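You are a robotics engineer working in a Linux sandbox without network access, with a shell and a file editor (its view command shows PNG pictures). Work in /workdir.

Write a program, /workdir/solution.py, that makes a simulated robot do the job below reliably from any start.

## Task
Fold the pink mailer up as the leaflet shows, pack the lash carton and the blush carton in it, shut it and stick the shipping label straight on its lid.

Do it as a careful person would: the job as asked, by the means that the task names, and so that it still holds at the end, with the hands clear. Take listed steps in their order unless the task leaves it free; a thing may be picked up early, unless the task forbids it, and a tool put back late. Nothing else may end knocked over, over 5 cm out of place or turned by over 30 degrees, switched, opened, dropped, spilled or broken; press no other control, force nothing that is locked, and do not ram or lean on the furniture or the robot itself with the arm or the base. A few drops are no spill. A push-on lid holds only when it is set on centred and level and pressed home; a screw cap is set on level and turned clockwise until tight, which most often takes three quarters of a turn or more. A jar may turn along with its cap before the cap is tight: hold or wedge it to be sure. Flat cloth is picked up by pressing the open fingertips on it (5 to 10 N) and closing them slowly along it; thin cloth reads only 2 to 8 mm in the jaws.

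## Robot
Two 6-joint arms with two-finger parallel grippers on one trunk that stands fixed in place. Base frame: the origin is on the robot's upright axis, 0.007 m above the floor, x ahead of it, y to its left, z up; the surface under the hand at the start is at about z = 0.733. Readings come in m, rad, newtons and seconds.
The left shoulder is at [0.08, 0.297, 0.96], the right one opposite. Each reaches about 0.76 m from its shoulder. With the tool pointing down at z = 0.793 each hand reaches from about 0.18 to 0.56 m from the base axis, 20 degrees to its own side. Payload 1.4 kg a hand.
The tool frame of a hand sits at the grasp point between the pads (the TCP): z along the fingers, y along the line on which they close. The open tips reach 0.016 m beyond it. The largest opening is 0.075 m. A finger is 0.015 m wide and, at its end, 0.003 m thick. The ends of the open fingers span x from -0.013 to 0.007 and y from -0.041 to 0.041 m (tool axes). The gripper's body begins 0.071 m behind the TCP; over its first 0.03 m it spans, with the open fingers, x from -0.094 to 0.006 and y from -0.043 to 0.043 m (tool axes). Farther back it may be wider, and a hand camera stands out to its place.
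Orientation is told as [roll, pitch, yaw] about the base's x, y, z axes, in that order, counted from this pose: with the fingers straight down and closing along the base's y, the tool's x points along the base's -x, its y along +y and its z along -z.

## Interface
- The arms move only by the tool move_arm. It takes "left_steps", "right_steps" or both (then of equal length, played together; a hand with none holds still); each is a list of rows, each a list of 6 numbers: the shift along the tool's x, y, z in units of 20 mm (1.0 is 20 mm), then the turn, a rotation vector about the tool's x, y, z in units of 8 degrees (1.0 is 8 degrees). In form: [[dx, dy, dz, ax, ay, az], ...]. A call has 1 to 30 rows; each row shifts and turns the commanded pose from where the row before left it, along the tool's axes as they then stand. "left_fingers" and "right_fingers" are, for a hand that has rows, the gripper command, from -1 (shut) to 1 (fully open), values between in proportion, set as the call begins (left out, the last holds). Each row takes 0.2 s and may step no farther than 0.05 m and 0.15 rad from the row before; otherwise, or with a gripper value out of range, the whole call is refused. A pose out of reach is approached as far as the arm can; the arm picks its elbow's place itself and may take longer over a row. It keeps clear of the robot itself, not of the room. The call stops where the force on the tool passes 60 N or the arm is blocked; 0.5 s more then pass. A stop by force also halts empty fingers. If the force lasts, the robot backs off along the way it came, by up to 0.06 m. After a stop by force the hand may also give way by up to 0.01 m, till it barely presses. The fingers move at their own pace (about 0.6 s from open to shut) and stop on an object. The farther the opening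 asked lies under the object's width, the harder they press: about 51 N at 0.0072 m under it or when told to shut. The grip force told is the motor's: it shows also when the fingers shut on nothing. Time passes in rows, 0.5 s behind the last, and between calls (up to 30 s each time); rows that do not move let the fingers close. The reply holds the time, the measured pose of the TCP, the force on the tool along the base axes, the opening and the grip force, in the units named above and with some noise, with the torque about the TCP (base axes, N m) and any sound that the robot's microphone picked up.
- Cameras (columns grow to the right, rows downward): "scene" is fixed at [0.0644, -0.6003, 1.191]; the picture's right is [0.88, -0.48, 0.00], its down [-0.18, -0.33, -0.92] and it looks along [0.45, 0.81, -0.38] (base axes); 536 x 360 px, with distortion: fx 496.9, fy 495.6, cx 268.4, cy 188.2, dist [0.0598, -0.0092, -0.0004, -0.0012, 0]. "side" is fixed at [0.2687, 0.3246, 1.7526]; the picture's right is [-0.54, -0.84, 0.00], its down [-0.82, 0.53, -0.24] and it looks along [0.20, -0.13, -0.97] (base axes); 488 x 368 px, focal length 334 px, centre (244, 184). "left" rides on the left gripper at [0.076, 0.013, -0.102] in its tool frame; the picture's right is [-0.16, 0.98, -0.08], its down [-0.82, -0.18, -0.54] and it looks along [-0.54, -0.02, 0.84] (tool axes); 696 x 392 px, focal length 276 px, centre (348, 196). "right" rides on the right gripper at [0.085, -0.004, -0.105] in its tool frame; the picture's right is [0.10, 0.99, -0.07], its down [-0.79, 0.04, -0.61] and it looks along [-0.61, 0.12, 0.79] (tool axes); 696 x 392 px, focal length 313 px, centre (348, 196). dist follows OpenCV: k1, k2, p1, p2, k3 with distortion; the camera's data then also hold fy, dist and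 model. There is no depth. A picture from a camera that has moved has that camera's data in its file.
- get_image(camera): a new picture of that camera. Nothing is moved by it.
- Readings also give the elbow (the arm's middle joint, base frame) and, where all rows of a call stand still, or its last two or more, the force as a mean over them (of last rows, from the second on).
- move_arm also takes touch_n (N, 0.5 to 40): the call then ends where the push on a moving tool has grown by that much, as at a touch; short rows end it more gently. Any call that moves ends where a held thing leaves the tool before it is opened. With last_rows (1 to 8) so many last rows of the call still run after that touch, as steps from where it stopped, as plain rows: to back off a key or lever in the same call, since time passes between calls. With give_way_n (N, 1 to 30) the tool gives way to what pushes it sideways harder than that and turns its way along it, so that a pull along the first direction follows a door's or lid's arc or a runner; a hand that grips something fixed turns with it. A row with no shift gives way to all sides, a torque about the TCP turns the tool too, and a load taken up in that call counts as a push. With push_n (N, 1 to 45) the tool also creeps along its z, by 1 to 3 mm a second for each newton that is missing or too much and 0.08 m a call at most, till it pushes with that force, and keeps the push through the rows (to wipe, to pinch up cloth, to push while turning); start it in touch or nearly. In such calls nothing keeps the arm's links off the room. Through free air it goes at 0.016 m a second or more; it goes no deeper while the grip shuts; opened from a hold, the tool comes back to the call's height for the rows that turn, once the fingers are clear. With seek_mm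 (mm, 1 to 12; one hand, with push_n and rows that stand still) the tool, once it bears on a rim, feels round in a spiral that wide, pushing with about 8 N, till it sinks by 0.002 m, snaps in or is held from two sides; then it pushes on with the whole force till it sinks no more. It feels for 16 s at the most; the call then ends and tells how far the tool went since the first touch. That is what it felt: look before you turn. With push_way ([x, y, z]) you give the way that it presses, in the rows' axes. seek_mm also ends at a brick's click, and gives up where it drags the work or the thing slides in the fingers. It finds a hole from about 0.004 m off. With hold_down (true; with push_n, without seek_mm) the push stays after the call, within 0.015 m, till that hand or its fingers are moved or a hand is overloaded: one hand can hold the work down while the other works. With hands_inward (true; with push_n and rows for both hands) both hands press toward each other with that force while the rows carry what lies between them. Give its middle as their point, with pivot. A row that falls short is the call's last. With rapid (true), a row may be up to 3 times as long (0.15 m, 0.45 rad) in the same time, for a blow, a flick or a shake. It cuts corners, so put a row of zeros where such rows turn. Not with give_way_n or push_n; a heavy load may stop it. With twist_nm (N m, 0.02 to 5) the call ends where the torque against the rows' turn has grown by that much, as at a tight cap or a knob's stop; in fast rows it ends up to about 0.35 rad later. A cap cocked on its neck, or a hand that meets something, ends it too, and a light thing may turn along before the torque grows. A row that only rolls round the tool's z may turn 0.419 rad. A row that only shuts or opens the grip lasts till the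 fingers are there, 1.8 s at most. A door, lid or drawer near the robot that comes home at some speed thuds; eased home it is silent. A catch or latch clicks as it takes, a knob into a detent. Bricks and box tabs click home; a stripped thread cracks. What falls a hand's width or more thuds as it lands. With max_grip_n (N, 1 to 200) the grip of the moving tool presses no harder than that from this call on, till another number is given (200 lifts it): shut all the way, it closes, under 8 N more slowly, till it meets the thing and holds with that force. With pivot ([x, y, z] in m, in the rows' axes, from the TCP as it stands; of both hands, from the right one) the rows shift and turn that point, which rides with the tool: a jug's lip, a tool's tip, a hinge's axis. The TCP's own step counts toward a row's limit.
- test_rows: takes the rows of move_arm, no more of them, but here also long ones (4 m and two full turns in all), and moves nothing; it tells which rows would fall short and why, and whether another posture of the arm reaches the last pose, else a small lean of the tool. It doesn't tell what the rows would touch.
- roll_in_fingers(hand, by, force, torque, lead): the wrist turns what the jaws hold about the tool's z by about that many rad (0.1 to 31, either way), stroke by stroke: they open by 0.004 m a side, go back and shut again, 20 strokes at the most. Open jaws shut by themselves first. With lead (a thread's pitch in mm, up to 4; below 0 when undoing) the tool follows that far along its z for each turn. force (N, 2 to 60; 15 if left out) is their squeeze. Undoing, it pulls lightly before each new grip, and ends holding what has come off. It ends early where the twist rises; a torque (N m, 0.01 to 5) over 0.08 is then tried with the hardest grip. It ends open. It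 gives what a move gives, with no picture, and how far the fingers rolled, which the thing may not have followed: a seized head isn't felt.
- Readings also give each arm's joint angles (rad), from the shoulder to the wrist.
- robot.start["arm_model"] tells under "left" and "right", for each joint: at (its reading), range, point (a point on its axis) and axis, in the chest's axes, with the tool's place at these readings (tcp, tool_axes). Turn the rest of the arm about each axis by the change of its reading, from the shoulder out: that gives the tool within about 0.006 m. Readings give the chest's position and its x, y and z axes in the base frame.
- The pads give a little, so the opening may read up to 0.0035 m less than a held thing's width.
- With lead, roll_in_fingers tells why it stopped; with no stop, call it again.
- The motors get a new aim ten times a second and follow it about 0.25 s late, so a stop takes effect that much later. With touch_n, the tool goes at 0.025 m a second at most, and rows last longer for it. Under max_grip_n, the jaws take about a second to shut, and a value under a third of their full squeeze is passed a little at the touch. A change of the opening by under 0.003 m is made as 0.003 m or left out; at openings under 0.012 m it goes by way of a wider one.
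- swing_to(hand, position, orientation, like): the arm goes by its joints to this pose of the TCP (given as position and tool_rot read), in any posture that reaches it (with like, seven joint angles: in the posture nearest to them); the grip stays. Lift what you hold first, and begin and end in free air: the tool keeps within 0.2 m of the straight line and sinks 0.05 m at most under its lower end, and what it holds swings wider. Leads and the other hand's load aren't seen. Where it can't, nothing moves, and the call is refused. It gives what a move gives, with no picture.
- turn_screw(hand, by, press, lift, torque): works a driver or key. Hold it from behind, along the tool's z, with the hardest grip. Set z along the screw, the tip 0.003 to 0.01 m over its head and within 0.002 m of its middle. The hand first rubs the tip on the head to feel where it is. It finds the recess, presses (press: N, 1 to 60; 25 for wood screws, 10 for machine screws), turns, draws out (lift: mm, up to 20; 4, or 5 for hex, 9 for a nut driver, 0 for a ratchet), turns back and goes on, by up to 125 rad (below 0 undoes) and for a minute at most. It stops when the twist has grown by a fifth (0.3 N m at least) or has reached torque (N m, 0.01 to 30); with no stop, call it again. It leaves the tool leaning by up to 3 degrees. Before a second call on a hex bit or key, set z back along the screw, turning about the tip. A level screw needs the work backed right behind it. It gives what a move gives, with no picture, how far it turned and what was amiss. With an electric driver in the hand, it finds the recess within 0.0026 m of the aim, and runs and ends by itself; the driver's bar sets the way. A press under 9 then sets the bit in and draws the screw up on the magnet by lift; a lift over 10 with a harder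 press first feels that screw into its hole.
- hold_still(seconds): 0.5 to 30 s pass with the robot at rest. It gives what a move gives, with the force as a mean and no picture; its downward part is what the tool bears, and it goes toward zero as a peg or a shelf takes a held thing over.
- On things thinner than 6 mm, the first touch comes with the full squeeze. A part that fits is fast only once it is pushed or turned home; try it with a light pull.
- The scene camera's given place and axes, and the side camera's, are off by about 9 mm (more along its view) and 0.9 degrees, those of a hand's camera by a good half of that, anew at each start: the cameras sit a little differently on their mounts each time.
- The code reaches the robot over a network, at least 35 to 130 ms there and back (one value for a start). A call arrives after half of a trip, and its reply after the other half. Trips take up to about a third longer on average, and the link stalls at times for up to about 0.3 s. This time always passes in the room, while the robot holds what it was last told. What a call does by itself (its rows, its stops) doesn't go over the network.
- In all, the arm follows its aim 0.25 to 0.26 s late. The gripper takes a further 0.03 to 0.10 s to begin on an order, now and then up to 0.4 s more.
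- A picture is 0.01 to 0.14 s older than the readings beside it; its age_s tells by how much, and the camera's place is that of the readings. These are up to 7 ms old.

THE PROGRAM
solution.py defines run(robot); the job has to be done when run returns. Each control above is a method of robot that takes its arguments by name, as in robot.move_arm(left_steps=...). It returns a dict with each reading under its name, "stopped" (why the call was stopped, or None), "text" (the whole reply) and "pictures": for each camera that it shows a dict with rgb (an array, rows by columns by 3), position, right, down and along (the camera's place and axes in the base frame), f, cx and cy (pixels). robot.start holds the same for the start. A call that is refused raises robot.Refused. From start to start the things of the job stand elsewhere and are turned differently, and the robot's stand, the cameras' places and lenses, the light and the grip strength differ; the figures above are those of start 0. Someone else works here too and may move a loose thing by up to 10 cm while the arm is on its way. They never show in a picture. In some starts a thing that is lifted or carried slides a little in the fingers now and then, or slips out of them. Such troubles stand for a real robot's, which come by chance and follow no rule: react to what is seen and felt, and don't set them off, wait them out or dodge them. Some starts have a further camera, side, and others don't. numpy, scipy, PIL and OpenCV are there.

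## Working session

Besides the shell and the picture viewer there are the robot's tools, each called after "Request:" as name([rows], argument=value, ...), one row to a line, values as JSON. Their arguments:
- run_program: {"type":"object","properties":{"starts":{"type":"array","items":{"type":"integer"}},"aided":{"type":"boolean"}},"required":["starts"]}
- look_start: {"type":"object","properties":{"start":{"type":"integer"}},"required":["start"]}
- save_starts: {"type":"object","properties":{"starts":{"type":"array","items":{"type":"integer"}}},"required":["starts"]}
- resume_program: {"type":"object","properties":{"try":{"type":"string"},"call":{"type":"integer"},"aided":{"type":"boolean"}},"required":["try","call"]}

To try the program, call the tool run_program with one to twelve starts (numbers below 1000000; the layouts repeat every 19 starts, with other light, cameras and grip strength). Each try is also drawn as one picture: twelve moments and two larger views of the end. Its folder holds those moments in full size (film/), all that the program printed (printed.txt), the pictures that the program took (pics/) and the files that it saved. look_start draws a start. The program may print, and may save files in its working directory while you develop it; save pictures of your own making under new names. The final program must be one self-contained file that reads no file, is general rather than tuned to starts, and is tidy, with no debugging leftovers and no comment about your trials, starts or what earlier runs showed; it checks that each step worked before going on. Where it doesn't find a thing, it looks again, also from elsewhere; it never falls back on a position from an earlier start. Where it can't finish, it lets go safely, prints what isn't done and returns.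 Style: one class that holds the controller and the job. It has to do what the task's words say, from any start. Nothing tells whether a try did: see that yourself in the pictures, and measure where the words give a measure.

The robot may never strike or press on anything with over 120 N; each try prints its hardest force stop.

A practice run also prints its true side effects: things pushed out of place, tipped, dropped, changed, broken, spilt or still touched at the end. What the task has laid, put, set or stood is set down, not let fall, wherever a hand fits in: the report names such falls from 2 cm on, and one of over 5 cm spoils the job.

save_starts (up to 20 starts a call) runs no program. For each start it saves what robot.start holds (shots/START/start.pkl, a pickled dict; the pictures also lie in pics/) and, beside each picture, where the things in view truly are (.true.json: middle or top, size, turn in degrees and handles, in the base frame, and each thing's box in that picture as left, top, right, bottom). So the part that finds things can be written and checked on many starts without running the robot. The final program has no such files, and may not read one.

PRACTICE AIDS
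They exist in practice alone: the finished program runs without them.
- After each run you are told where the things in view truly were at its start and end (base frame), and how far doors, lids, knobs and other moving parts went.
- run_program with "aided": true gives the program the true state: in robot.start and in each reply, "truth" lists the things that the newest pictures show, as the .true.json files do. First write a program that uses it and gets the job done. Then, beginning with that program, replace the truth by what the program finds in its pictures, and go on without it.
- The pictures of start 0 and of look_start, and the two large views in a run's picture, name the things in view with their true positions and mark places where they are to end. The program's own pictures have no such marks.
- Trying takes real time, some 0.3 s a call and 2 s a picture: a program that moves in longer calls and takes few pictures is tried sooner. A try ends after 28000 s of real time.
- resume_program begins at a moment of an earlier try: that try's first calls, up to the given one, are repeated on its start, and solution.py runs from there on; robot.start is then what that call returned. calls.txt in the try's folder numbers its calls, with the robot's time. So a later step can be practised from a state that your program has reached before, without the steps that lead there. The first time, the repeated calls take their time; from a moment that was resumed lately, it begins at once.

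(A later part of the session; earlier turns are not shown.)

```bash
cd /workdir && cat src/a_head.py src/b_core.py
```

```text
"""Folds a roll-end mailer with two arms, packs two cartons in it, shuts it and labels it.

Lengths are in mm, forces in N and angles in rad unless a name or comment says degrees.
A pose is a 4x4 matrix. The mailer's frame lies on the table under the middle of its floor,
with x toward a side wall, y toward the lid and z up.
"""
import cv2
import numpy as np
from scipy import ndimage
from scipy.optimize import least_squares
from scipy.spatial.transform import Rotation

DEG = np.pi / 180
SIDE = {"left": 1, "right": -1}
OTHER = {"left": "right", "right": "left"}

# The arm: each joint's axis, the link behind it, its range, its motor's stiffness in N mm / rad,
# and how far it gives, unseen by the motor, for each rad that the motor gives.
AXES = (2, 1, 1, 1, 0, 2)
LINKS = np.array([[20, 0, 0], [0, 0, 264], [245, 0, 60], [0, 0, -74], [0, 0, 0], [-44, 0, -166.3]])
LOW = np.array([-2.58, -1.536, -1.536, -3.107, -1.536, -2.059])
HIGH = np.array([2.58, 2.059, 1.483, -0.035, 1.536, 2.059])
STIFFNESS = np.array([80, 80, 80, 28, 11, 10.5]) * 1e3
GIVE = np.array([0.24, 0.11, 0.04, 0.12, 0.08, 0.1])
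DOWN = np.diag([-1.0, 1.0, -1.0])
TIP = np.array([0.0, 0.0, 16.0])
BASE = np.eye(4)

# The arm's shape as rows of balls: the frame that carries a row, its first and last ball (x, y, z, radius), its count.
SHAPE = [(frame, np.linspace(first, last, count)) for frame, first, last, count in (
    (6, (0, 0, 10, 6), (-8, 0, -50, 16), 5), (6, (-12, 0, -4, 6), (-79, 0, -55, 10), 5),
    (6, (-85, -35, -67, 11), (-85, 35, -67, 11), 4), (6, (-5, -35, -67, 11), (-5, 35, -67, 11), 4),
    (6, (-45, -33, -67, 13), (-45, 33, -67, 13), 3), (6, (-44, 0, -100, 30), (-44, 0, -166, 33), 4),
    (6, (92, 0, -115, 20), (92, 0, -115, 20), 1), (6, (65, 0, -112, 8), (0, 0, -108, 8), 4),
    (3, (20, 0, -74, 34), (64, 0, -74, 36), 3), (3, (0, -20, 0, 33), (0, 20, 0, 33), 2),
    (2, (0, 0, 40, 45), (205, 0, 60, 35), 6))]

# Poses of the left hand for calibrating on the blank: x, y, height over the table, roll, pitch, yaw.
SURVEY = ((280, 170, 200, 0, 6, -20), (330, 200, 130, -30, 0, -10), (400, 230, 140, 0, -20, -80),
          (470, 230, 130, 15, 15, -105), (370, 230, 160, -5, 5, -65), (400, 150, 140, -20, -25, 10),
          (300, 160, 130, -10, 18, 25))

# The mailer's die cut.
CARD = 2.7
HALF_OUTLINE = np.array([
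    (12, -119.5), (95, -119.5), (95, -117.5), (123, -115.5), (147, -101.5), (147, -62.5), (144, -58),
    (161.3, -58), (161.3, -53.6), (168, -53.6), (229, -51.3), (229, -40), (231.5, -38), (231.5, -20),
    (229, -18), (229, 18), (231.5, 20), (231.5, 38), (229, 40), (229, 51.3), (168, 53.6), (161.3, 53.6),
    (161.3, 58), (144, 58), (147, 62.5), (147, 101.5), (123, 115.5), (95, 117.5), (91, 119.4), (87.2, 122),
    (98, 124.5), (110, 131.5), (121, 142.5), (131, 155), (140.3, 170), (140.3, 205), (87.2, 222.5),
    (87.2, 229.2), (82, 229.2), (82, 266), (80.5, 273.7), (76.1, 280.1), (69.7, 284.5), (62, 286)])
OUTLINE = np.r_[HALF_OUTLINE, HALF_OUTLINE[::-1] * [-1, 1], [(-9, -113), (-4, -109), (4, -109), (9, -113)]]

# Its panels: the one it hangs on, the way from there, how far out its crease lies, and its corners on the blank.
PANELS = {
    "floor": (None, (0, 0), 0, [(-98.2, -56.5), (98.2, -56.5), (98.2, 56.5), (-98.2, 56.5)]),
    "front": ("floor", (0, -1), 56.5, [(95, -56.5), (-95, -56.5), (-95, -119.4), (95, -119.4)]),
    "back": ("floor", (0, 1), 56.5, [(-95, 56.5), (95, 56.5), (95, 119.4), (-95, 119.4)]),
    "lid": ("back", (0, 1), 119.4, [(-87.2, 119.4), (87.2, 119.4), (87.2, 229.2), (-87.2, 229.2)]),
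    "tuck": ("lid", (0, 1), 229.2, [(-82, 229.2), (82, 229.2), (82, 270), (76, 281), (66, 286),
                                    (-66, 286), (-76, 281), (-82, 270)]),
    **{f"{side} {name}": (parent.format(side), (-sign, 0), crease, [(-sign * x, y) for x, y in corners])
       for side, sign in SIDE.items() for name, parent, crease, corners in (
           ("front ear", "front", 95, [(95, -59.5), (95, -117.5), (123, -115.5), (147, -101.5), (147, -62.5)]),
           ("back ear", "back", 95, [(95, 59.5), (95, 117.5), (123, 115.5), (147, 101.5), (147, 62.5)]),
           ("outer", "floor", 98.2, [(98.2, -58), (98.2, 58), (161.3, 58), (161.3, -58)]),
           ("top", "{} outer", 161.3, [(161.3, -53.6), (161.3, 53.6), (168, 53.6), (168, -53.6)]),
           ("inner", "{} top", 168, [(168, -53.6), (168, 53.6), (229, 51.3), (229, -51.3)]),
           ("wing", "lid", 87.2, [(87.2, 222.5), (87.2, 122), (98, 124.5), (110, 131.5), (121, 142.5),
                                  (131, 155), (140.3, 170), (140.3, 205)]))}}


def turn(axis, angle):
    """Rotation matrix about the x, y or z axis (0, 1, 2)."""
    c, s = np.cos(angle), np.sin(angle)
    i, j = (axis + 1) % 3, (axis + 2) % 3
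    rot = np.eye(3)
    rot[i, i], rot[i, j], rot[j, i], rot[j, j] = c, -s, s, c
    return rot


def from_rotvec(vec):
    return cv2.Rodrigues(np.array(vec, float))[0]


def to_rotvec(rot):
    return Rotation.from_matrix(rot).as_rotvec()


def pose(place=(0, 0, 0), rot=None):
    out = np.eye(4)
    out[:3, 3] = place
    if rot is not None:
        out[:3, :3] = rot
    return out


def nudge(six):
    """The small pose given by a shift and a rotation vector."""
    return pose(six[:3], from_rotvec(six[3:]))


def level_pose(x, y, z, yaw):
    return pose((x, y, z), turn(2, yaw))


def yaw_of(frame):
    return np.arctan2(frame[1, 0], frame[0, 0])


def invert(frame):
    return pose(-frame[:3, :3].T @ frame[:3, 3], frame[:3, :3].T)


def carry(frame, points):
    return np.asarray(points, float) @ frame[:3, :3].T + frame[:3, 3]


def between(a, b, share):
    spin = to_rotvec(a[:3, :3].T @ b[:3, :3])
    return pose(a[:3, 3] + share * (b[:3, 3] - a[:3, 3]), a[:3, :3] @ from_rotvec(share * spin))


def unit(vec):
    vec = np.asarray(vec, float)
    return vec / (np.linalg.norm(vec, axis=-1, keepdims=True) + 1e-12)


def wrap(angle, period=2 * np.pi):
    return (angle + period / 2) % period - period / 2


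def hand_rot(roll, pitch, yaw):
    """A hand's orientation from angles in degrees, counted from fingers down and closing along y."""
    return turn(2, yaw * DEG) @ turn(1, pitch * DEG) @ turn(0, roll * DEG) @ DOWN


def slant(lean, heading):
    """The direction that leans from straight down toward a heading, both in degrees."""
    return turn(2, heading * DEG) @ [np.sin(lean * DEG), 0, -np.cos(lean * DEG)]


def aimed(along, camera):
    """A hand's orientation from the way its fingers point and the side on which its camera stands."""
    along = unit(along)
    closing = unit(np.cross(along, camera))
    return np.array([np.cross(closing, along), closing, along]).T


def spot(frame, place, rot, push=(0, 0, 0)):
    """A point of a path, given in a frame: the fingertips' pose and the force with which they push."""
    return frame @ pose(place, rot), frame[:3, :3] @ np.asarray(push, float)


def folded(angles):
    """For each panel, the pose that takes it from the flat blank to where the creases' angles (degrees) put it."""
    frames = {"floor": BASE}
    for name, (parent, way, crease, _) in PANELS.items():
        if parent:
            rot = from_rotvec(np.array([way[1], -way[0], 0]) * angles.get(name, 0) * DEG)
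            hinge = np.array([way[0] * crease, way[1] * crease, CARD / 2])
            frames[name] = frames[parent] @ pose(hinge - rot @ hinge, rot)
    return frames


def arm_frames(hand, joints):
    """The frames at the six joints, each turned by its joint, and then the tool's."""
    place, rot, frames = np.array([60.0, 300 * SIDE[hand], 960]), np.eye(3), []
    for axis, angle, link in zip(AXES, joints, LINKS):
        rot = rot @ turn(axis, angle)
        frames.append(pose(place, rot))
        place = place + rot @ link
    return frames + [pose(place, rot @ DOWN)]


def arm_joints(hand, tool):
    """The joint angles for a tool pose, and how far they are from their limits (below 0: out of reach)."""
    rot = tool[:3, :3] @ DOWN
    wrist = tool[:3, 3] - rot @ LINKS[5] - [60, 300 * SIDE[hand], 960]
    yaw = np.arctan2(wrist[1], wrist[0])
    rest = turn(2, -yaw) @ rot
    pitch = np.arctan2(rest[0, 2], rest[2, 2])
    out, up = np.hypot(wrist[0], wrist[1]) - 20 + 74 * np.sin(pitch), wrist[2] + 74 * np.cos(pitch)
    span, upper, fore = np.hypot(out, up), 264, np.hypot(245, 60)
    shoulder = np.arctan2(out, up) - np.arccos(np.clip((upper**2 + span**2 - fore**2) / (2 * upper * span), -1, 1))
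    elbow = np.arccos(np.clip((span**2 - upper**2 - fore**2) / (2 * upper * fore), -1, 1)) - np.arctan2(245, 60)
    joints = np.array([yaw, shoulder, elbow, pitch - shoulder - elbow,
                       -np.arcsin(np.clip(rest[1, 2], -1, 1)), np.arctan2(rest[1, 0], rest[1, 1])])
    return joints, min((joints - LOW).min(), (HIGH - joints).min(), (upper + fore - span) / 100)


def arm_balls(frames):
    """Balls (x, y, z, radius) that fill the hand and the forearm."""
    return np.concatenate([np.c_[carry(frames[index], row[:, :3]), row[:, 3]] for index, row in SHAPE])


def ball_gap(some, others):
    return (np.linalg.norm(some[:, None, :3] - others[:, :3], axis=2) - some[:, None, 3] - others[:, 3]).min()


def block_gap(balls, frame, half):
    """How far the nearest of the balls is from a block, given by its middle's frame and half its size."""
    beyond = np.abs(carry(invert(frame), balls[:, :3])) - half
    return (np.linalg.norm(np.maximum(beyond, 0), axis=1) + np.minimum(beyond.max(1), 0) - balls[:, 3]).min()


def body_gap(frames):
    """How far the hand is from where the robot's own guard stops it in front of the shoulders."""
    guard = np.c_[carry(frames[6], [(-32, 0, -67), (82, 0, -120), (-44, 0, -185)]), [93, 45, 45]]
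    upper_arm = np.c_[np.linspace(frames[0][:3, 3] - [0, 0, 60], frames[2][:3, 3], 8), np.full(8, 30)]
    return min(block_gap(guard, pose((0, 0, 829)), (138, 440, 21)), ball_gap(guard[:2], upper_arm))


def joint_torques(frames, point, force):
    """The torque about each joint of a force that acts at a point of the hand."""
    places = np.array([f[:3, 3] for f in frames[:6]])
    axes = np.array([f[:3, axis] for f, axis in zip(frames, AXES)])
    return np.cross(axes, point - places) @ force


def true_tool(hand, joints, errors):
    """The tool's pose, given the joints' zero errors (6), the give of elbow and wrist (3) and a shift (3)."""
    frames = arm_frames(hand, joints)
    sag = joint_torques(frames, carry(frames[6], (-44, 0, -105)), np.array([0, 0, -0.011]))
    tool = arm_frames(hand, joints + errors[:6] + np.r_[0, 0, errors[6:9] * (sag[2:5] - [2.5, 0, 0]), 0])[6]
    tool[:3, 3] += errors[9:12]
    return tool


def camera_pose(picture):
    u, _, v = np.linalg.svd(np.array([picture["right"], picture["down"], picture["along"]]).T)
    return pose(1000 * np.asarray(picture["position"]), u @ v)


def project(view, points, eye=None):
    """Pixels (column, row) and depths of points in a view."""
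    local = carry(invert(view["eye"] if eye is None else eye), points)
    depth = np.maximum(local[..., 2], 1)
    u, v = local[..., 0] / depth, local[..., 1] / depth
    if view.get("dist") is not None:
        k1, k2, p1, p2, k3 = view["dist"]
        r = np.minimum(u * u + v * v, 1)
        gain = 1 + r * (k1 + r * (k2 + r * k3))
        u, v = u * gain + 2 * p1 * u * v + p2 * (r + 2 * u * u), v * gain + p1 * (r + 2 * v * v) + 2 * p2 * u * v
    pixels = np.stack([view["f"] * u + view["cx"] - 0.5, view.get("fy", view["f"]) * v + view["cy"] - 0.5], -1)
    return pixels, local[..., 2]


def in_view(view, pixels, depth, border=3):
    rows, cols = view["rgb"].shape[:2]
    return (depth > 15) & (pixels >= border).all(-1) & (pixels < [cols - 1 - border, rows - 1 - border]).all(-1)


def sample(image, pixels):
    """Interpolated values of an image at a 2-d array of pixels."""
    pixels = np.clip(pixels, -1e4, 1e4).astype(np.float32)
    return cv2.remap(image, pixels[..., 0], pixels[..., 1], cv2.INTER_LINEAR, borderMode=cv2.BORDER_REPLICATE)


def along_edges(corners, step, shortest=8):
    """Points spread along a closed polygon's longer edges, and the edges' directions there."""
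    points, ways = [], []
    for a, b in zip(corners, np.roll(corners, -1, 0)):
        length = np.linalg.norm(b - a)
        if length >= shortest:
            count = max(1, int(length / step))
            points += [a + (b - a) * (i + 0.5) / count for i in range(count)]
            ways += [(b - a) / length] * count
    return np.array(points), np.array(ways)


def log_pink(rgb):
    """How pink each pixel is; neither brightness nor a colour cast changes the differences."""
    return np.log(cv2.GaussianBlur(rgb.astype(np.float32), (0, 0), 0.7) + 12) @ np.float32([1, -2, 1])


def strongest_step(image, usable, pixels, normals, reach):
    """Where the image falls most steeply along each normal: offsets in pixels and heights of the steps."""
    offsets = np.arange(-reach - 3, reach + 3.01, 0.5)
    lines = pixels[:, None] + offsets[None, :, None] * normals[:, None]
    values, good = sample(image, lines), sample(usable.astype(np.float32), lines) > 0.5
    fall = 0.65 * (values[:, 4:-8] - values[:, 8:-4] + values[:, 5:-7] - values[:, 7:-5])
    index = np.arange(len(fall))
    best = (fall * (good[:, 12:] & good[:, :-12])).argmax(1).clip(1, fall.shape[1] - 2)
    before, peak, after = (fall[index, best + i] for i in (-1, 0, 1))
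    fine = ((before - after) / (before + after - 2 * peak - 1e-9) / 4).clip(-0.5, 0.5)
    return offsets[6:-6][best] + fine, peak * (good[index, best] & good[index, best + 12])


class MailerJob:
    """The controller of both arms and the job that they do."""

    def __init__(self, robot):
        self.robot = robot
        self.reading = robot.start
        self.aim = {hand: self.read_tool(hand) for hand in SIDE}
        self.errors = {hand: np.zeros(12) for hand in SIDE}
        self.trim = {hand: np.zeros(6) for hand in SIDE}
        self.goal = {hand: (self.aim[hand] @ pose(TIP), np.zeros(3)) for hand in SIDE}
        pictures = robot.start["pictures"]
        self.mount = {hand: invert(self.aim[hand]) @ camera_pose(pictures[hand]) for hand in SIDE}
        self.fixed_eye = {name: camera_pose(pictures[name]) for name in pictures if name not in SIDE}
        self.table = 740.0
        self.box = None
        self.heard = []

    # ---------------------------------------------------------------- readings

    def read_tool(self, hand):
        rot = Rotation.from_euler("xyz", self.reading[hand + "_tool_rot"]).as_matrix() @ DOWN
        return pose(1000 * np.asarray(self.reading[hand + "_position"]), rot)

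    def read_joints(self, hand):
        return arm_joints(hand, self.read_tool(hand))[0]

    def tool(self, hand):
        joints = self.read_joints(hand)
        if self.goal[hand][1].any():
            joints -= GIVE * (arm_joints(hand, self.aim[hand])[0] - self.trim[hand] - joints)
        return true_tool(hand, joints, self.errors[hand])

    def tip(self, hand):
        """The pose of the point midway between the fingertips."""
        return self.tool(hand) @ pose(TIP)

    def opening(self, hand):
        return 1000 * self.reading[hand + "_gripper_width"]

    def force(self, hand):
        return np.asarray(self.reading[hand + "_wrist_force"], float)

    def look(self, camera):
        view = dict(self.robot.get_image(camera=camera)["pictures"][camera], name=camera)
        if camera in SIDE:
            view.update(joints=self.read_joints(camera), eye=self.tool(camera) @ self.mount[camera])
        else:
            view.update(eye=self.fixed_eye[camera])
        return view

    # ---------------------------------------------------------------- motion

    def motor_joints(self, hand, tip):
        """The joint readings at which the fingertips truly have this pose."""
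        wanted = tip @ pose(-TIP)
        target = arm_joints(hand, wanted)[0]
        joints = target
        for _ in range(2):
            joints = joints + target - arm_joints(hand, true_tool(hand, joints, self.errors[hand]))[0]
        return joints

    def command(self, hand, tip, push):
        """The tool pose to ask for, so that the soft arm has its fingertips at tip while they push with push."""
        joints = self.motor_joints(hand, tip)
        joints += self.trim[hand] + joint_torques(arm_frames(hand, joints), tip[:3, 3], push) * (1 + GIVE) / STIFFNESS
        if arm_joints(hand, tip @ pose(-TIP))[1] < -0.05:
            raise RuntimeError(f"the {hand} hand can't reach {tip[:3, 3].round()}")
        return arm_frames(hand, np.clip(joints, LOW + 0.04, HIGH - 0.04))[6]

    def move(self, fingers=None, speed=150, squeeze=None, **paths):
        """Takes the hands together through lists of (fingertip pose, push), at most at speed in mm/s.

        A hand that has no list and holds the mailer down pushes back against the other.
        """
        for hand in set(SIDE) - set(paths):
            tip, hold = self.goal[hand]
            if hold[2] < -12:
                paths[hand] = [(tip, np.r_[-0.8 * push[:2], hold[2]]) for _, push in paths[OTHER[hand]]]
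        stops = {hand: [] for hand in paths}
        for index in range(max(map(len, paths.values()))):
            goals = {hand: path[min(index, len(path) - 1)] for hand, path in paths.items()}
            count = 1
            for hand, (tip, push) in goals.items():
                step = invert(self.goal[hand][0]) @ tip
                count = max(count, np.linalg.norm(step[:3, 3]) / (0.2 * speed),
                            np.linalg.norm(to_rotvec(step[:3, :3])) / 0.125,
                            np.linalg.norm(push - self.goal[hand][1]) / 6)
            count = int(np.ceil(count))
            for hand, (tip, push) in goals.items():
                start, load = self.goal[hand]
                stops[hand] += [self.command(hand, between(start, tip, i / count), load + (push - load) * i / count)
                                for i in range(1, count + 1)]
                self.goal[hand] = (tip, np.asarray(push, float))
        options = {hand + "_fingers": width / 37.5 - 1 for hand, width in (fingers or {}).items()}
        self.send(stops, options if squeeze is None else dict(options, max_grip_n=squeeze))

    def send(self, stops, options):
        """Turns commanded tool poses into rows and plays them."""
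        rows = {hand: [] for hand in stops}
        for aims in zip(*stops.values()):
            steps = [invert(self.aim[hand]) @ aim for hand, aim in zip(stops, aims)]
            count = int(max(max(np.linalg.norm(s[:3, 3]) / 48, np.linalg.norm(to_rotvec(s[:3, :3])) / 0.147)
                            for s in steps)) + 1
            for hand, aim, step in zip(stops, aims, steps):
                spin = to_rotvec(step[:3, :3]) / count
                rows[hand] += [np.r_[from_rotvec(-i * spin) @ step[:3, 3] / count / 20, spin / (8 * DEG)].tolist()
                               for i in range(count)]
                self.aim[hand] = aim
        for first in range(0, len(rows[hand]), 30):
            self.note(self.robot.move_arm(**{h + "_steps": r[first:first + 30] for h, r in rows.items()}, **options))
            if self.reading["stopped"] or "out of reach" in self.reading["text"]:
                for hand in stops:
                    self.aim[hand], self.goal[hand] = self.read_tool(hand), (self.tip(hand), np.zeros(3))
                    self.trim[hand] = np.zeros(6)
                raise RuntimeError(f"a move fell short ({self.reading['stopped'] or 'out of reach'})")

    def note(self, reply):
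        self.reading = reply
        self.heard += [line for line in reply["text"].splitlines() if "click" in line or "thud" in line]

    def settle(self, *hands, within=1.0):
        """In free air, corrects the commands for what friction and weight keep the hands from their goals."""
        for _ in range(3):
            off = [h for h in hands if np.linalg.norm(self.tip(h)[:3, 3] - self.goal[h][0][:3, 3]) > within]
            if not off:
                break
            for hand in off:
                miss = self.motor_joints(hand, self.goal[hand][0]) - self.read_joints(hand)
                self.trim[hand] = np.clip(self.trim[hand] + 0.8 * miss, -0.04, 0.04)
            self.move(**{hand: [self.goal[hand]] for hand in off})
```

```bash
cd /workdir && cat src/c_calib.py src/e_fold.py
```

```text
    # ---------------------------------------------------------------- finding the blank, calibrating on it

    def top_view(self, view, image, height, scale=5):
        """An image laid out on a level plane: rows run along base x from 0, columns along y from -800."""
        x, y = np.mgrid[0:1000:scale, -800:800:scale]
        pixels, depth = project(view, np.stack([x, y, np.full(x.shape, height)], -1))
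        return sample(image, pixels), in_view(view, pixels, depth)

    def spot_blank(self, view):
        """The pose at which the flat blank's shape best fits a view, and the contrast of that fit."""
        pink, seen = self.top_view(view, log_pink(view["rgb"]), self.table)
        seen &= self.top_view(view, view["rgb"].max(2), self.table)[0] > 90
        if not seen.any():
            return np.eye(4), 0.0
        pink = (np.clip(pink - np.percentile(pink[seen], 30), 0, 0.4) - 0.17) * seen
        best = (-np.inf, None, None)
        for yaw in np.arange(0, 360, 4) * DEG:
            inside = np.zeros((141, 141), np.uint8)
            corners = OUTLINE @ turn(2, yaw)[:2, :2].T / 5 + 70
            cv2.fillPoly(inside, [np.int32(corners[:, ::-1] * 16)], 1, shift=4)
            shape = 1.5 * inside - 0.5 * cv2.dilate(inside, np.ones((9, 9), np.uint8))
            score = cv2.filter2D(np.float32(pink), -1, np.float32(shape), borderType=cv2.BORDER_CONSTANT)
            if score.max() > best[0]:
                best = (score.max(), np.unravel_index(score.argmax(), score.shape), yaw)
        score, (row, col), yaw = best
        return level_pose(5 * row, 5 * col - 800, self.table, yaw), score / inside.sum()

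    def trace_blank(self, view, blank, reaches=(30, 18, 10, 6, 4, 3)):
        """Follows the flat blank's outline in a view.

        Gives the camera's pose in the blank's frame, with a matrix that weighs small changes of it, or None.
        """
        points, ways = along_edges(np.c_[OUTLINE, np.full(len(OUTLINE), CARD)], 4)
        start, shift = invert(blank) @ view["eye"], np.zeros(6)
        scale = np.array([1, 1, 1, 0.004, 0.004, 0.004])
        pink, lit = log_pink(view["rgb"]), view["rgb"].max(2) > 80
        for reach in reaches:
            eye = start @ nudge(shift * scale)
            pixels, depth = project(view, points, eye)
            normals = unit(project(view, points + ways, eye)[0] - pixels)[:, ::-1] * [-1, 1]
            offset, height = strongest_step(pink, lit, pixels, normals, reach)
            found = in_view(view, pixels, depth) & (height > 0.12)
            if found.sum() < 90:
                return None
            targets, across = (pixels + offset[:, None] * normals)[found], normals[found]

            def misfit(x):
                moved = project(view, points[found], start @ nudge(x * scale))[0]
                return np.r_[((moved - targets) * across).sum(1) / max(0.5, reach / 6), x / 30]

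            fit = least_squares(misfit, shift, loss="cauchy", max_nfev=15)
            shift = fit.x
            if reach == 6:
                bench = np.median(sample(view["rgb"], (targets + 5 * across)[None])[0], 0)
                pink = cv2.GaussianBlur(np.float32(view["rgb"] @ ([1, -2, 1] / bench)), (0, 0), 0.7)
        if (np.abs(fit.fun) < 1.5).sum() < max(90, 0.65 * found.sum()):
            return None
        spread = np.linalg.inv(fit.jac.T @ fit.jac) * 9 + np.eye(6) * 0.5
        return start @ nudge(shift * scale), np.linalg.cholesky(np.linalg.inv(spread)).T / scale

    def finger_ends(self, hand, views):
        """The open fingers' ends: their places in the tool's frame and their pixels in the hand's camera."""
        light = np.max([view["rgb"].mean(2) for view in views], 0).astype(np.float32)
        ends, pixels = [], []
        for side in (-1, 1):
            end = np.array([6.3, side * (self.opening(hand) / 2 + 1.4), 15.5])
            guess, root = project(views[0], [end, end - [6, 0, 20]], self.mount[hand])[0]
            ahead = unit(guess - root)
            u, v = np.mgrid[-45:30:0.25, -35:35:0.25]
            patch = guess + u[..., None] * ahead + v[..., None] * ahead[::-1] * [-1, 1]
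            values = sample(light, patch)
            labels, count = ndimage.label(values < (np.percentile(values, 1) + np.median(values)) / 2)
            if count:
                finger = labels == 1 + np.argmax(np.bincount(labels.ravel())[1:])
                far = u[finger].max()
                ends.append(end)
                pixels.append(guess + far * ahead + v[finger & (u > far - 2)].mean() * ahead[::-1] * [-1, 1])
        return np.array(ends), np.array(pixels)

    def solve_arms(self, sights, fingers):
        """Fits both arms' errors, the hand cameras' mounts and the blank's pose to the traced views."""
        prior = np.r_[np.array([0.6, 0.8, 0.8, 2, 1, 3, 0.2, 0.5, 0.5]) * DEG, 2, 2, 2, 4, 4, 4, [0.5 * DEG] * 3]
        usual = np.r_[np.zeros(6), np.array([0.1, 0.7, 0.7]) * DEG, np.zeros(9)]
        start = self.box

        def unpack(x):
            arms = {hand: usual + prior * part for hand, part in zip(SIDE, x[4:].reshape(2, -1))}
            return start @ level_pose(*x[:3], x[3] / 200), arms

        def misfit(x):
            blank, arms = unpack(x)
            out = [x[4:]]
            for hand, values in arms.items():
                mount = self.mount[hand] @ nudge(values[12:])
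                for view, (eye, weights) in sights[hand]:
                    gap = invert(blank @ eye) @ true_tool(hand, view["joints"], values[:12]) @ mount
                    out.append(weights @ np.r_[gap[:3, 3], to_rotvec(gap[:3, :3])])
                ends, pixels = fingers[hand]
                out.append((project(view, ends, mount)[0] - pixels).ravel() / 0.5)
            return np.concatenate(out)

        fit = least_squares(misfit, np.zeros(40), max_nfev=6)
        fit = least_squares(misfit, fit.x, loss="soft_l1", f_scale=2, max_nfev=8)
        self.box, arms = unpack(fit.x)
        self.table = self.box[2, 3]
        for hand, values in arms.items():
            self.errors[hand], self.mount[hand] = values[:12], self.mount[hand] @ nudge(values[12:])
            joints = arm_joints(hand, self.aim[hand])[0] - self.trim[hand]
            self.goal[hand] = (true_tool(hand, joints, self.errors[hand]) @ pose(TIP), np.zeros(3))
        return fit

    def hover(self, hand, x, y, height, roll=0, pitch=0, yaw=0, middle=0.0):
        """A path point over the table, given for the left hand and mirrored about y = middle for the right."""
        side = SIDE[hand]
        return spot(BASE, (x, middle + side * y, self.table + height), hand_rot(side * roll, pitch, side * yaw))

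    def calibrate(self):
        """Looks at the flat blank from several poses of each hand and calibrates arms and cameras on it."""
        blank, contrast = self.spot_blank(self.look("scene"))
        middle = np.clip(blank[1, 3], -100, 130) if contrast > 0.1 else 0.0
        views, sights = {hand: [] for hand in SIDE}, {hand: [] for hand in SIDE}
        for sideways in (middle, middle - 80 * np.sign(middle + 0.1)):
            for place in SURVEY:
                self.move(fingers={hand: 75 for hand in SIDE}, speed=220,
                          **{hand: [self.hover(hand, *place, middle=sideways)] for hand in SIDE})
                for hand in SIDE:
                    view = self.look(hand)
                    views[hand].append(view)
                    blank, contrast = self.spot_blank(view)
                    traced = self.trace_blank(view, blank) if contrast > 0.07 else None
                    if traced:
                        sights[hand].append((view, traced))
            guesses = np.array([view["eye"] @ invert(eye) for hand in SIDE for view, (eye, _) in sights[hand]])
            if len(guesses):
                ends = guesses[:, :3] @ [0, 250, 0, 1]
                typical = guesses[np.linalg.norm(ends[:, None] - ends, axis=2).sum(1).argmin()]
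                self.box = level_pose(*typical[:3, 3], yaw_of(typical))
                for hand in SIDE:
                    sights[hand] = [(view, traced) for view, traced in sights[hand] if np.linalg.norm(
                        (self.box @ traced[0] - view["eye"])[:3, 3]) < 60]
            if min(map(len, sights.values())) >= 5:
                break
        else:
            raise RuntimeError("the flat mailer was not found")
        self.fit = self.solve_arms(sights, {hand: self.finger_ends(hand, views[hand]) for hand in SIDE})
        self.sights = [len(s) for s in sights.values()]

    # ---------------------------------------------------------------- path points on the mailer

    def near(self, hand, place, along, camera=(0, -1, 0), push=(0, 0, 0), pad=(0, 0, 0), on=BASE):
        """A path point in the mailer's frame, given for the left hand and mirrored for the right.

        pad leads from place to the middle of the jaws; on is a panel's frame that carries it all along.
        """
        flip = np.diag([SIDE[hand], 1, 1]) @ on[:3, :3]
        rot = aimed(flip @ along, flip @ camera)
        shift = rot[:, 1] * np.sign(rot[:, 1] @ flip @ pad) * np.linalg.norm(pad)
        return spot(self.box, carry(on, place) * [SIDE[hand], 1, 1] + shift, rot, flip @ push)

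    def place_of(self, hand):
        """Where a hand's fingertips are in the mailer's frame, mirrored for the right hand."""
        return carry(invert(self.box), self.tip(hand)[:3, 3]) * [SIDE[hand], 1, 1]

    def shifted(self, hand, by):
        """The path point, without a push, that lies by so much (mailer's axes, mirrored) from the hand's goal."""
        return pose(self.box[:3, :3] @ (np.array([SIDE[hand], 1, 1]) * by)) @ self.goal[hand][0], np.zeros(3)

    def stand_by(self, hand):
        return self.near(hand, (-200, -10, 150), slant(20, 25), slant(90, -120))

    def hold_down(self, hand, x, y, along, camera, force=24, height=45):
        """Presses the mailer on the table with shut fingers."""
        point = lambda z, push=0: self.near(hand, (x, y, z), along, camera, (0, 0, -push))
        rise = [self.shifted(hand, (0, 0, z)) for z in (0, max(0, height - self.place_of(hand)[2]))]
        self.move(fingers={hand: 0}, speed=200, **{hand: rise + [point(height), point(8), point(4), point(4, force)]})

    def let_go(self, hand, back=(0, 0, 100), width=None):
        """Takes the load off a hand, opens it to width and draws it back."""
        self.move(fingers=None if width is None else {hand: width},
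                  **{hand: [self.shifted(hand, by) for by in ((0, 0, 0), (0, 0, 0), back)]})

    def grip(self, hand, force=200):
        """Shuts the jaws where they are; gives the width of what they hold."""
        self.move(fingers={hand: 0}, squeeze=force, **{hand: [self.goal[hand]] * (2 if force > 50 else 4)})
        return self.opening(hand)

    # ---------------------------------------------------------------- folding the tray

    def by_edge(self, hand, crease, y, pitch=0.0):
        """Gives a function for path points on arcs about the crease of a side panel that lies flat."""
        def arc(radius, angle, lean, inward=0, lift=0, pad=0, z=0):
            c, s = np.cos(angle * DEG), np.sin(angle * DEG)
            return self.near(hand, (crease - radius * c, y, z + radius * s), slant(lean, 0) + [0, pitch, 0], pad=(pad, 0, 0),
                             push=(inward * c + lift * s, 0, lift * c - inward * s))
        return arc

    def prise(self, hand, arc, length, top=46):
        """Bends a flat side panel up by its cut edge, so that it stays ajar; tells whether the finger held on."""
        self.move(fingers={hand: 0}, speed=200, **{hand: [arc(length + 8, 0, 3, z=z) for z in (60, 8)]})
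        path = [arc(length + 8, 0, 3, 0, -4)] * 2 + [arc(length + 4, 0, 3, 3, -4), arc(length, 0, 3, 6, -4), arc(length, 0, 3, 5.5, -1)]
        path += [arc(length, a, 3 - 0.4 * a, 5.5, 1.6 * min(1, a / 13)) for a in np.array([0, 0.1, 0.25, 0.5, 0.75, 1]) * top]
        self.move(speed=100, **{hand: path})
        held = np.linalg.norm(self.tip(hand)[:3, 3] - path[-1][0][:3, 3]) < 14
        status(self, f"V {held}", hand)
        self.move(fingers={hand: 0}, **{hand: [arc(length + 2, top - 6, -10), arc(length + 20, top - 16, 5)]})
        return held

    def pinch(self, hand, arc, length, depth=26):
        """Gets a finger under a panel that is ajar and pinches it."""
        self.move(fingers={hand: 30}, **{hand: [arc(length + 20, 16, 35, pad=15), arc(length + 12, 0, 48, pad=15, z=10)]})
        status(self, "before", hand)
        self.move(speed=60, **{hand: [arc(length - 10, 0, 48, 1, 0, 15, z=9)]})
        status(self, "in", hand)
        self.move(speed=80, **{hand: [arc(length - 14, 28, 48, 2, 1, 15), arc(length - depth, 42, 48, 1, 1, 15)]})
        status(self, "under", hand)
        self.move(fingers={hand: 0}, squeeze=200, speed=40, **{hand: [arc(length - depth, 42, 48)]})
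        status(self, "grip", hand)
        return self.opening(hand) > 1

    def start_wall(self, wall):
        """Starts the front or back wall's crease by pulling the wall up by its left ear."""
        way, pitch = (1, 0) if wall == "back" else (-1, 0.45)
        for _ in range(4):
            if self.prise("left", self.by_edge("left", -95, way * 82, 0.2 * (way > 0)), 52):
                if self.pinch("left", self.by_edge("left", -95, way * 90, pitch), 52):
                    break
        else:
            raise RuntimeError("no ear")
        place = self.place_of("left")
        point = lambda angle, pull: self.near("left", place, slant(48, 0) + [0, pitch, 0], push=(0, 0, pull), on=folded({wall: angle})[wall])
        self.move(left=[point(15, 2), point(32, 2), point(46 - 4 * way, 2)]); status(self, 50, "left"); snap(self, "f")
        self.move(left=[point(36, 1), point(22, 0)]); status(self, 22, "left")
        self.let_go("left", (-45, 0, 25), 25)

    def fold_front_wall(self):
        def point(angle, radius=50, pull=0, press=0, late=0):
            frame = folded({"front": angle})["front"]
            lean, heading, camera = (np.interp(late or angle, (70, 92), pair) for pair in ((42, 43), (68, 22), (-180, -80)))
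            return self.near("left", carry(frame, (-40, -56.5 - radius, -2)), slant(lean, heading), slant(90, camera), frame[:3, :3] @ [0, press, pull])
        self.move(fingers={"left": 0}, speed=200, left=[point(50, 120), point(20, 85), point(9, 80)])
        self.move(speed=100, left=[point(13, 52), point(17, 45, 2, 3), point(27, 47, 5, 3), point(45, 47, 7, 2)]); status(self, 45, "left"); snap(self, "l")
        self.move(left=[point(70, 46, 6, 2), point(92, 45, 5, 2), point(100, 46, 6, 1)]); status(self, 100, "left")
        self.move(left=[point(112, 48, 6)]); status(self, 112, "left"); self.move(left=[point(124, 50, 7)]); status(self, 124, "left")
        self.move(left=[point(140, 52, 9)]); status(self, 140, "left"); snap(self, "l")
        self.note(self.robot.hold_still(seconds=5))
        self.move(left=[point(125, 50, 4), point(105, 50, 2), point(85, late=99), point(66, 60, late=99), point(80, 120, late=99)]); status(self, "off", "left")

    def behind_lid(self, angle, pull=0, depth=10, press=0, gap=40):
        """A path point at which the left hand's open jaws have the wing between them and push the lid at its edge."""
        fold, dip = (np.interp(angle, (5, 25, 50, 90, 145), values) * DEG for values in ((34, 30, 24, 8, -3), (-25, -10, 8, 25, 24)))
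        along = np.array([np.cos(fold) * np.cos(dip), -np.sin(dip), -np.sin(fold) * np.cos(dip)])
        return self.near("left", (-87.2, 188, 0) + depth * along, along, (0, -1, 0), (pull * np.sin(fold) / 2, -press, pull), (0, 0, gap / 2),
                         folded({"back": angle})["back"])

    def fold_back_wall(self):
        self.hold_down("right", 0, 0, slant(38, 55), slant(90, -128), height=70); status(self, "hold", "right")
        low = lambda x, y, z: self.near("left", (x, y, z), slant(52, 28), pad=(0, 0, 20))
        self.move(fingers={"left": 40}, speed=200, left=[low(-175, 150, 50), low(-160, 165, 8), low(-115, 186, 8)]); status(self, "in", "left")
        self.move(speed=100, left=[self.behind_lid(16, 0.5, 0), self.behind_lid(28, 1.5)]); status(self, 28, "left"); snap(self, "f")
        self.move(left=[self.behind_lid(a, 2.3) for a in (45, 65, 85, 96)]); status(self, 96, "left"); snap(self, "f")
        self.move(fingers={"left": 14}, left=[self.behind_lid(a, pull, gap=14) for a, pull in ((80, 1.3), (65, 0.7), (50, 0))]); status(self, 50, "left")
        self.hold_down("right", -200, -22, slant(35, 78), slant(90, -102), 28, 70); status(self, "hold", "right")
        self.move(left=[self.behind_lid(a, pull, press=pull / 2, gap=14) for a, pull in ((70, 1), (85, 1.6), (100, 2.2))]); status(self, 100, "left")
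        self.move(left=[self.behind_lid(a, pull, press=1, gap=14) for a, pull in ((115, 2.2), (130, 2.2), (145, 3))]); status(self, 145, "left"); snap(self, "f")
        self.note(self.robot.hold_still(seconds=5))
        self.move(left=[self.behind_lid(a, pull, gap=14) for a, pull in ((130, 1.5), (110, 1), (90, 0.3), (78, 0))])
        self.let_go("left", (-90, -15, 40))

    def fold_ear(self, hand, wall):
        way, name = 1 if wall == "back" else -1, f"left {wall} ear"
        keys = ((self.angles[wall], 48, 3, -88), (78, 53, 50, -90), (77, 41, 42, -152), (64, 37, 20, -166)) if way > 0 else (
            (self.angles[wall], 32, 35, -150), (90, 32, 28, -135), (86, 32, 15, -125), (72, 32, 5, -120))

        def point(angle, pull=0, gap=4, up=0, radius=39):
            tilt, lean, heading, camera = (np.interp(angle, (0, 55, 95, 140), values) for values in zip(*keys))
            frame = folded({wall: tilt, name: angle})[name]
            return self.near(hand, carry(frame, (-95 - radius, way * (81 + 2 * way), -gap)) + [0, 0, up], slant(lean, heading), slant(90, camera), frame[:3, :3] @ [pull / 4, 0, pull])
        self.move(fingers={hand: 0}, speed=200, **{hand: [point(0, 0, 5, 60, 90), point(0, 0, 19 + 5 * way, 6, 72), point(0, 0, 19 + 5 * way, 4)]}); status(self, "at", hand)
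        self.move(speed=100, **{hand: [point(a, 2.5) for a in (15, 35, 55, 75, 95)]}); status(self, 90, hand)
        self.move(speed=100, **{hand: [point(120, 2.5)] + [point(150, 2.5)] * 3}); status(self, 140, hand); snap(self, "t")
        self.move(**{hand: [point(125, 1), point(100, up=8), point(75, up=14), point(60, gap=14, up=16)]}); status(self, "off", hand)
        self.let_go(hand, (-70, 0, 30))

    def on_front_wall(self, hand, angle=80, up=0, tilt=0, x=-45, lean=0, press=0):
        """The path point at which a hand has the front wall between its jaws and tips the box over its far end."""
        frame = pose((98, 0, 0), turn(1, tilt * DEG)) @ pose((-98, 0, 0)) @ folded({"front": angle})["front"]
        along = np.array([np.sin(lean * DEG), np.cos(lean * DEG), 0])
        return self.near(hand, (x, -56.5 - 26, CARD / 2) - up * along, along, (-1, 0, 0), -press * frame[2, :3], on=frame)

    def rise(self, hand, height=110):
        """Path points that take the load off a hand and raise it clear of the walls."""
        return [self.shifted(hand, (0, 0, 0)), self.shifted(hand, (0, -10, max(0, height - self.place_of(hand)[2])))]

    def carry_box(self, hand, target):
        self.move(speed=200, **{OTHER[hand]: self.rise(OTHER[hand]) + [self.stand_by(OTHER[hand])]})
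        self.move(fingers={hand: 50}, speed=200, **{hand: self.rise(hand) + [self.on_front_wall(hand, up=50, x=-30), self.on_front_wall(hand, x=-30)]})
        self.grip(hand); status(self, "pinch", hand)
        start, path = self.box, []
        for share, angle, up in ((0, 64, 8), (1, 64, 8), (1, 84, 0)):
            self.box = pose((0, 0, up)) @ between(start, target, share)
            path.append(self.on_front_wall(hand, angle, x=-30))
        self.move(speed=100, **{hand: path})
        self.move(fingers={hand: 30}, **{hand: path[-1:] * 2 + [self.on_front_wall(hand, 84, 45, x=-30)]})

    def on_strip(self, hand, outer, ridge, radius, lean, pull=0, gap=0, z=-3, pitch=0.55):
        frame = folded({"left outer": outer, "left top": ridge / 2, "left inner": ridge / 2})["left inner"]
        return self.near(hand, carry(frame, (-168 - radius, -12, z)), slant(lean, 0) + [0, pitch, 0], push=frame[:3, :3] @ [0, 0, pull], pad=(-gap / 2, 0, 0))

    def start_side(self, hand):
        """Tips the box over on the far side, which creases that side's outer wall."""
        point = lambda angle, up=0, tilt=0, press=0: self.on_front_wall(hand, angle, up, tilt, -16, 42, press)
        self.move(speed=200, **{OTHER[hand]: self.rise(OTHER[hand]) + [self.near(OTHER[hand], (-350, -110, 140), slant(30, 0), slant(90, -130))]})
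        self.move(fingers={hand: 50}, speed=200, **{hand: self.rise(hand, 85) + [point(78, 60), point(78)]})
        self.grip(hand); status(self, "pinch", hand)
        for tilt in (20, 45, 66):
            self.move(**{hand: [point(86, 0, tilt, 1.5 + tilt / 60)]}); status(self, tilt, hand); snap(self, "F")
        self.note(self.robot.hold_still(seconds=3)); status(self, "held", hand)
        self.move(**{hand: [point(86, 0, 30, 1), point(86, 0, 0, 1)]}); status(self, "down", hand)
        self.move(**{hand: [point(92, 0, 0, 12)]}); status(self, "hold", hand)

    def hold_front_wall(self, hand, x=-45, lean=22):
        point = lambda angle, up=0, press=0: self.on_front_wall(hand, angle, up, 0, x, lean, press)
        angle = self.angles["front"]
        self.move(fingers={hand: 44}, speed=200, **{hand: self.rise(hand, 85) + [point(angle, 60), point(angle)]})
        self.grip(hand); status(self, "pinch", hand)
        self.move(**{hand: [point(93, 0, 2), point(93, 0, 11)]}); status(self, "hold", hand)

    def clamp_ears(self, hand):
        """Holds the back wall upright by its ear."""
        def on_ear(wall, ear, back=0, pull=0, press=0):
            along = unit([0.93, -1, 0])
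            tip, _ = self.near(hand, (-95 - 27, 56.5 + 42, CARD / 2) - back * along, along, (-1, 0, 0),
                               on=folded({"back": wall, "left back ear": ear})["left back ear"])
            return tip, self.box[:3, :3] @ [0, -pull, -press]
        wall, ear = self.angles["back"], self.angles[hand + " back ear"]
        self.move(fingers={hand: 44}, **{hand: [self.shifted(hand, (0, 0, 0))] * 2 + [self.shifted(hand, (-20, -8, 55))]}); status(self, "off", hand)
        self.move(fingers={hand: 44}, speed=200, **{hand: [on_ear(wall + 10, 85, 90), on_ear(wall, ear, 45), on_ear(wall, ear)]})
        self.grip(hand); status(self, "ear", hand)
        self.move(**{hand: [on_ear(84, ear, 0, 0, 3)] * 2}); status(self, "ear down", hand)
        self.move(**{hand: [(self.tip(hand), self.box[:3, :3] @ [0, 3, -12.5])] * 3}); status(self, "press", hand)

    def roll_side(self, hand):
        point = lambda *a: self.on_strip(hand, *a)
        start = self.angles[hand + " outer"] - 4
        self.move(fingers={hand: 0}, speed=200, **{hand: [point(start + 22, 0, 95, 25), point(start, 0, 90, 45), point(start, 0, 45, 45)]}); status(self, "at", hand); snap(self, "f")
        self.move(**{hand: [point(a, 4, 35, 60 - a / 2.2, 1.5) for a in (40, 55, 70, 90)]}); status(self, "up", hand); snap(self, "f")
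        self.move(fingers={hand: 64}, **{hand: [point(90, 12, 37, 18, 1.8, g) for g in (10, 37, 64)]}); status(self, "open", hand)
        self.move(**{hand: [point(90, a, 42, 18, 4, 64) for a in (30, 55)]}); status(self, 55, hand); snap(self, "f")
        self.move(fingers={hand: 58}, **{hand: [point(90, a, 38, 8, 4, 58) for a in (80, 105)]}); status(self, 105, hand); snap(self, "f")
        astride = lambda z, gap, press=0: self.near(hand, (-100 + gap / 2, -12, z), (0, 0.55, -1), push=(0, 0, -press))
        self.move(fingers={hand: 46}, **{hand: [astride(48, 44, 5), astride(44, 44, 5)]}); status(self, 46, hand)
        self.move(fingers={hand: 0}, squeeze=10, speed=30, **{hand: [astride(36, 30, 4), astride(28, 10, 2)]}); status(self, "soft", hand); snap(self, "f")
        self.move(fingers={hand: 0}, squeeze=200, **{hand: [astride(28, 10, 3)] * 2}); status(self, "hard", hand); snap(self, "f")
        if not any("click" in line for line in self.heard): keep(self, "pinched"); 1 / 0
        self.move(fingers={hand: 40}, **{hand: [astride(28, 10)] * 2 + [astride(100, 10)]}); status(self, "off", hand)
```

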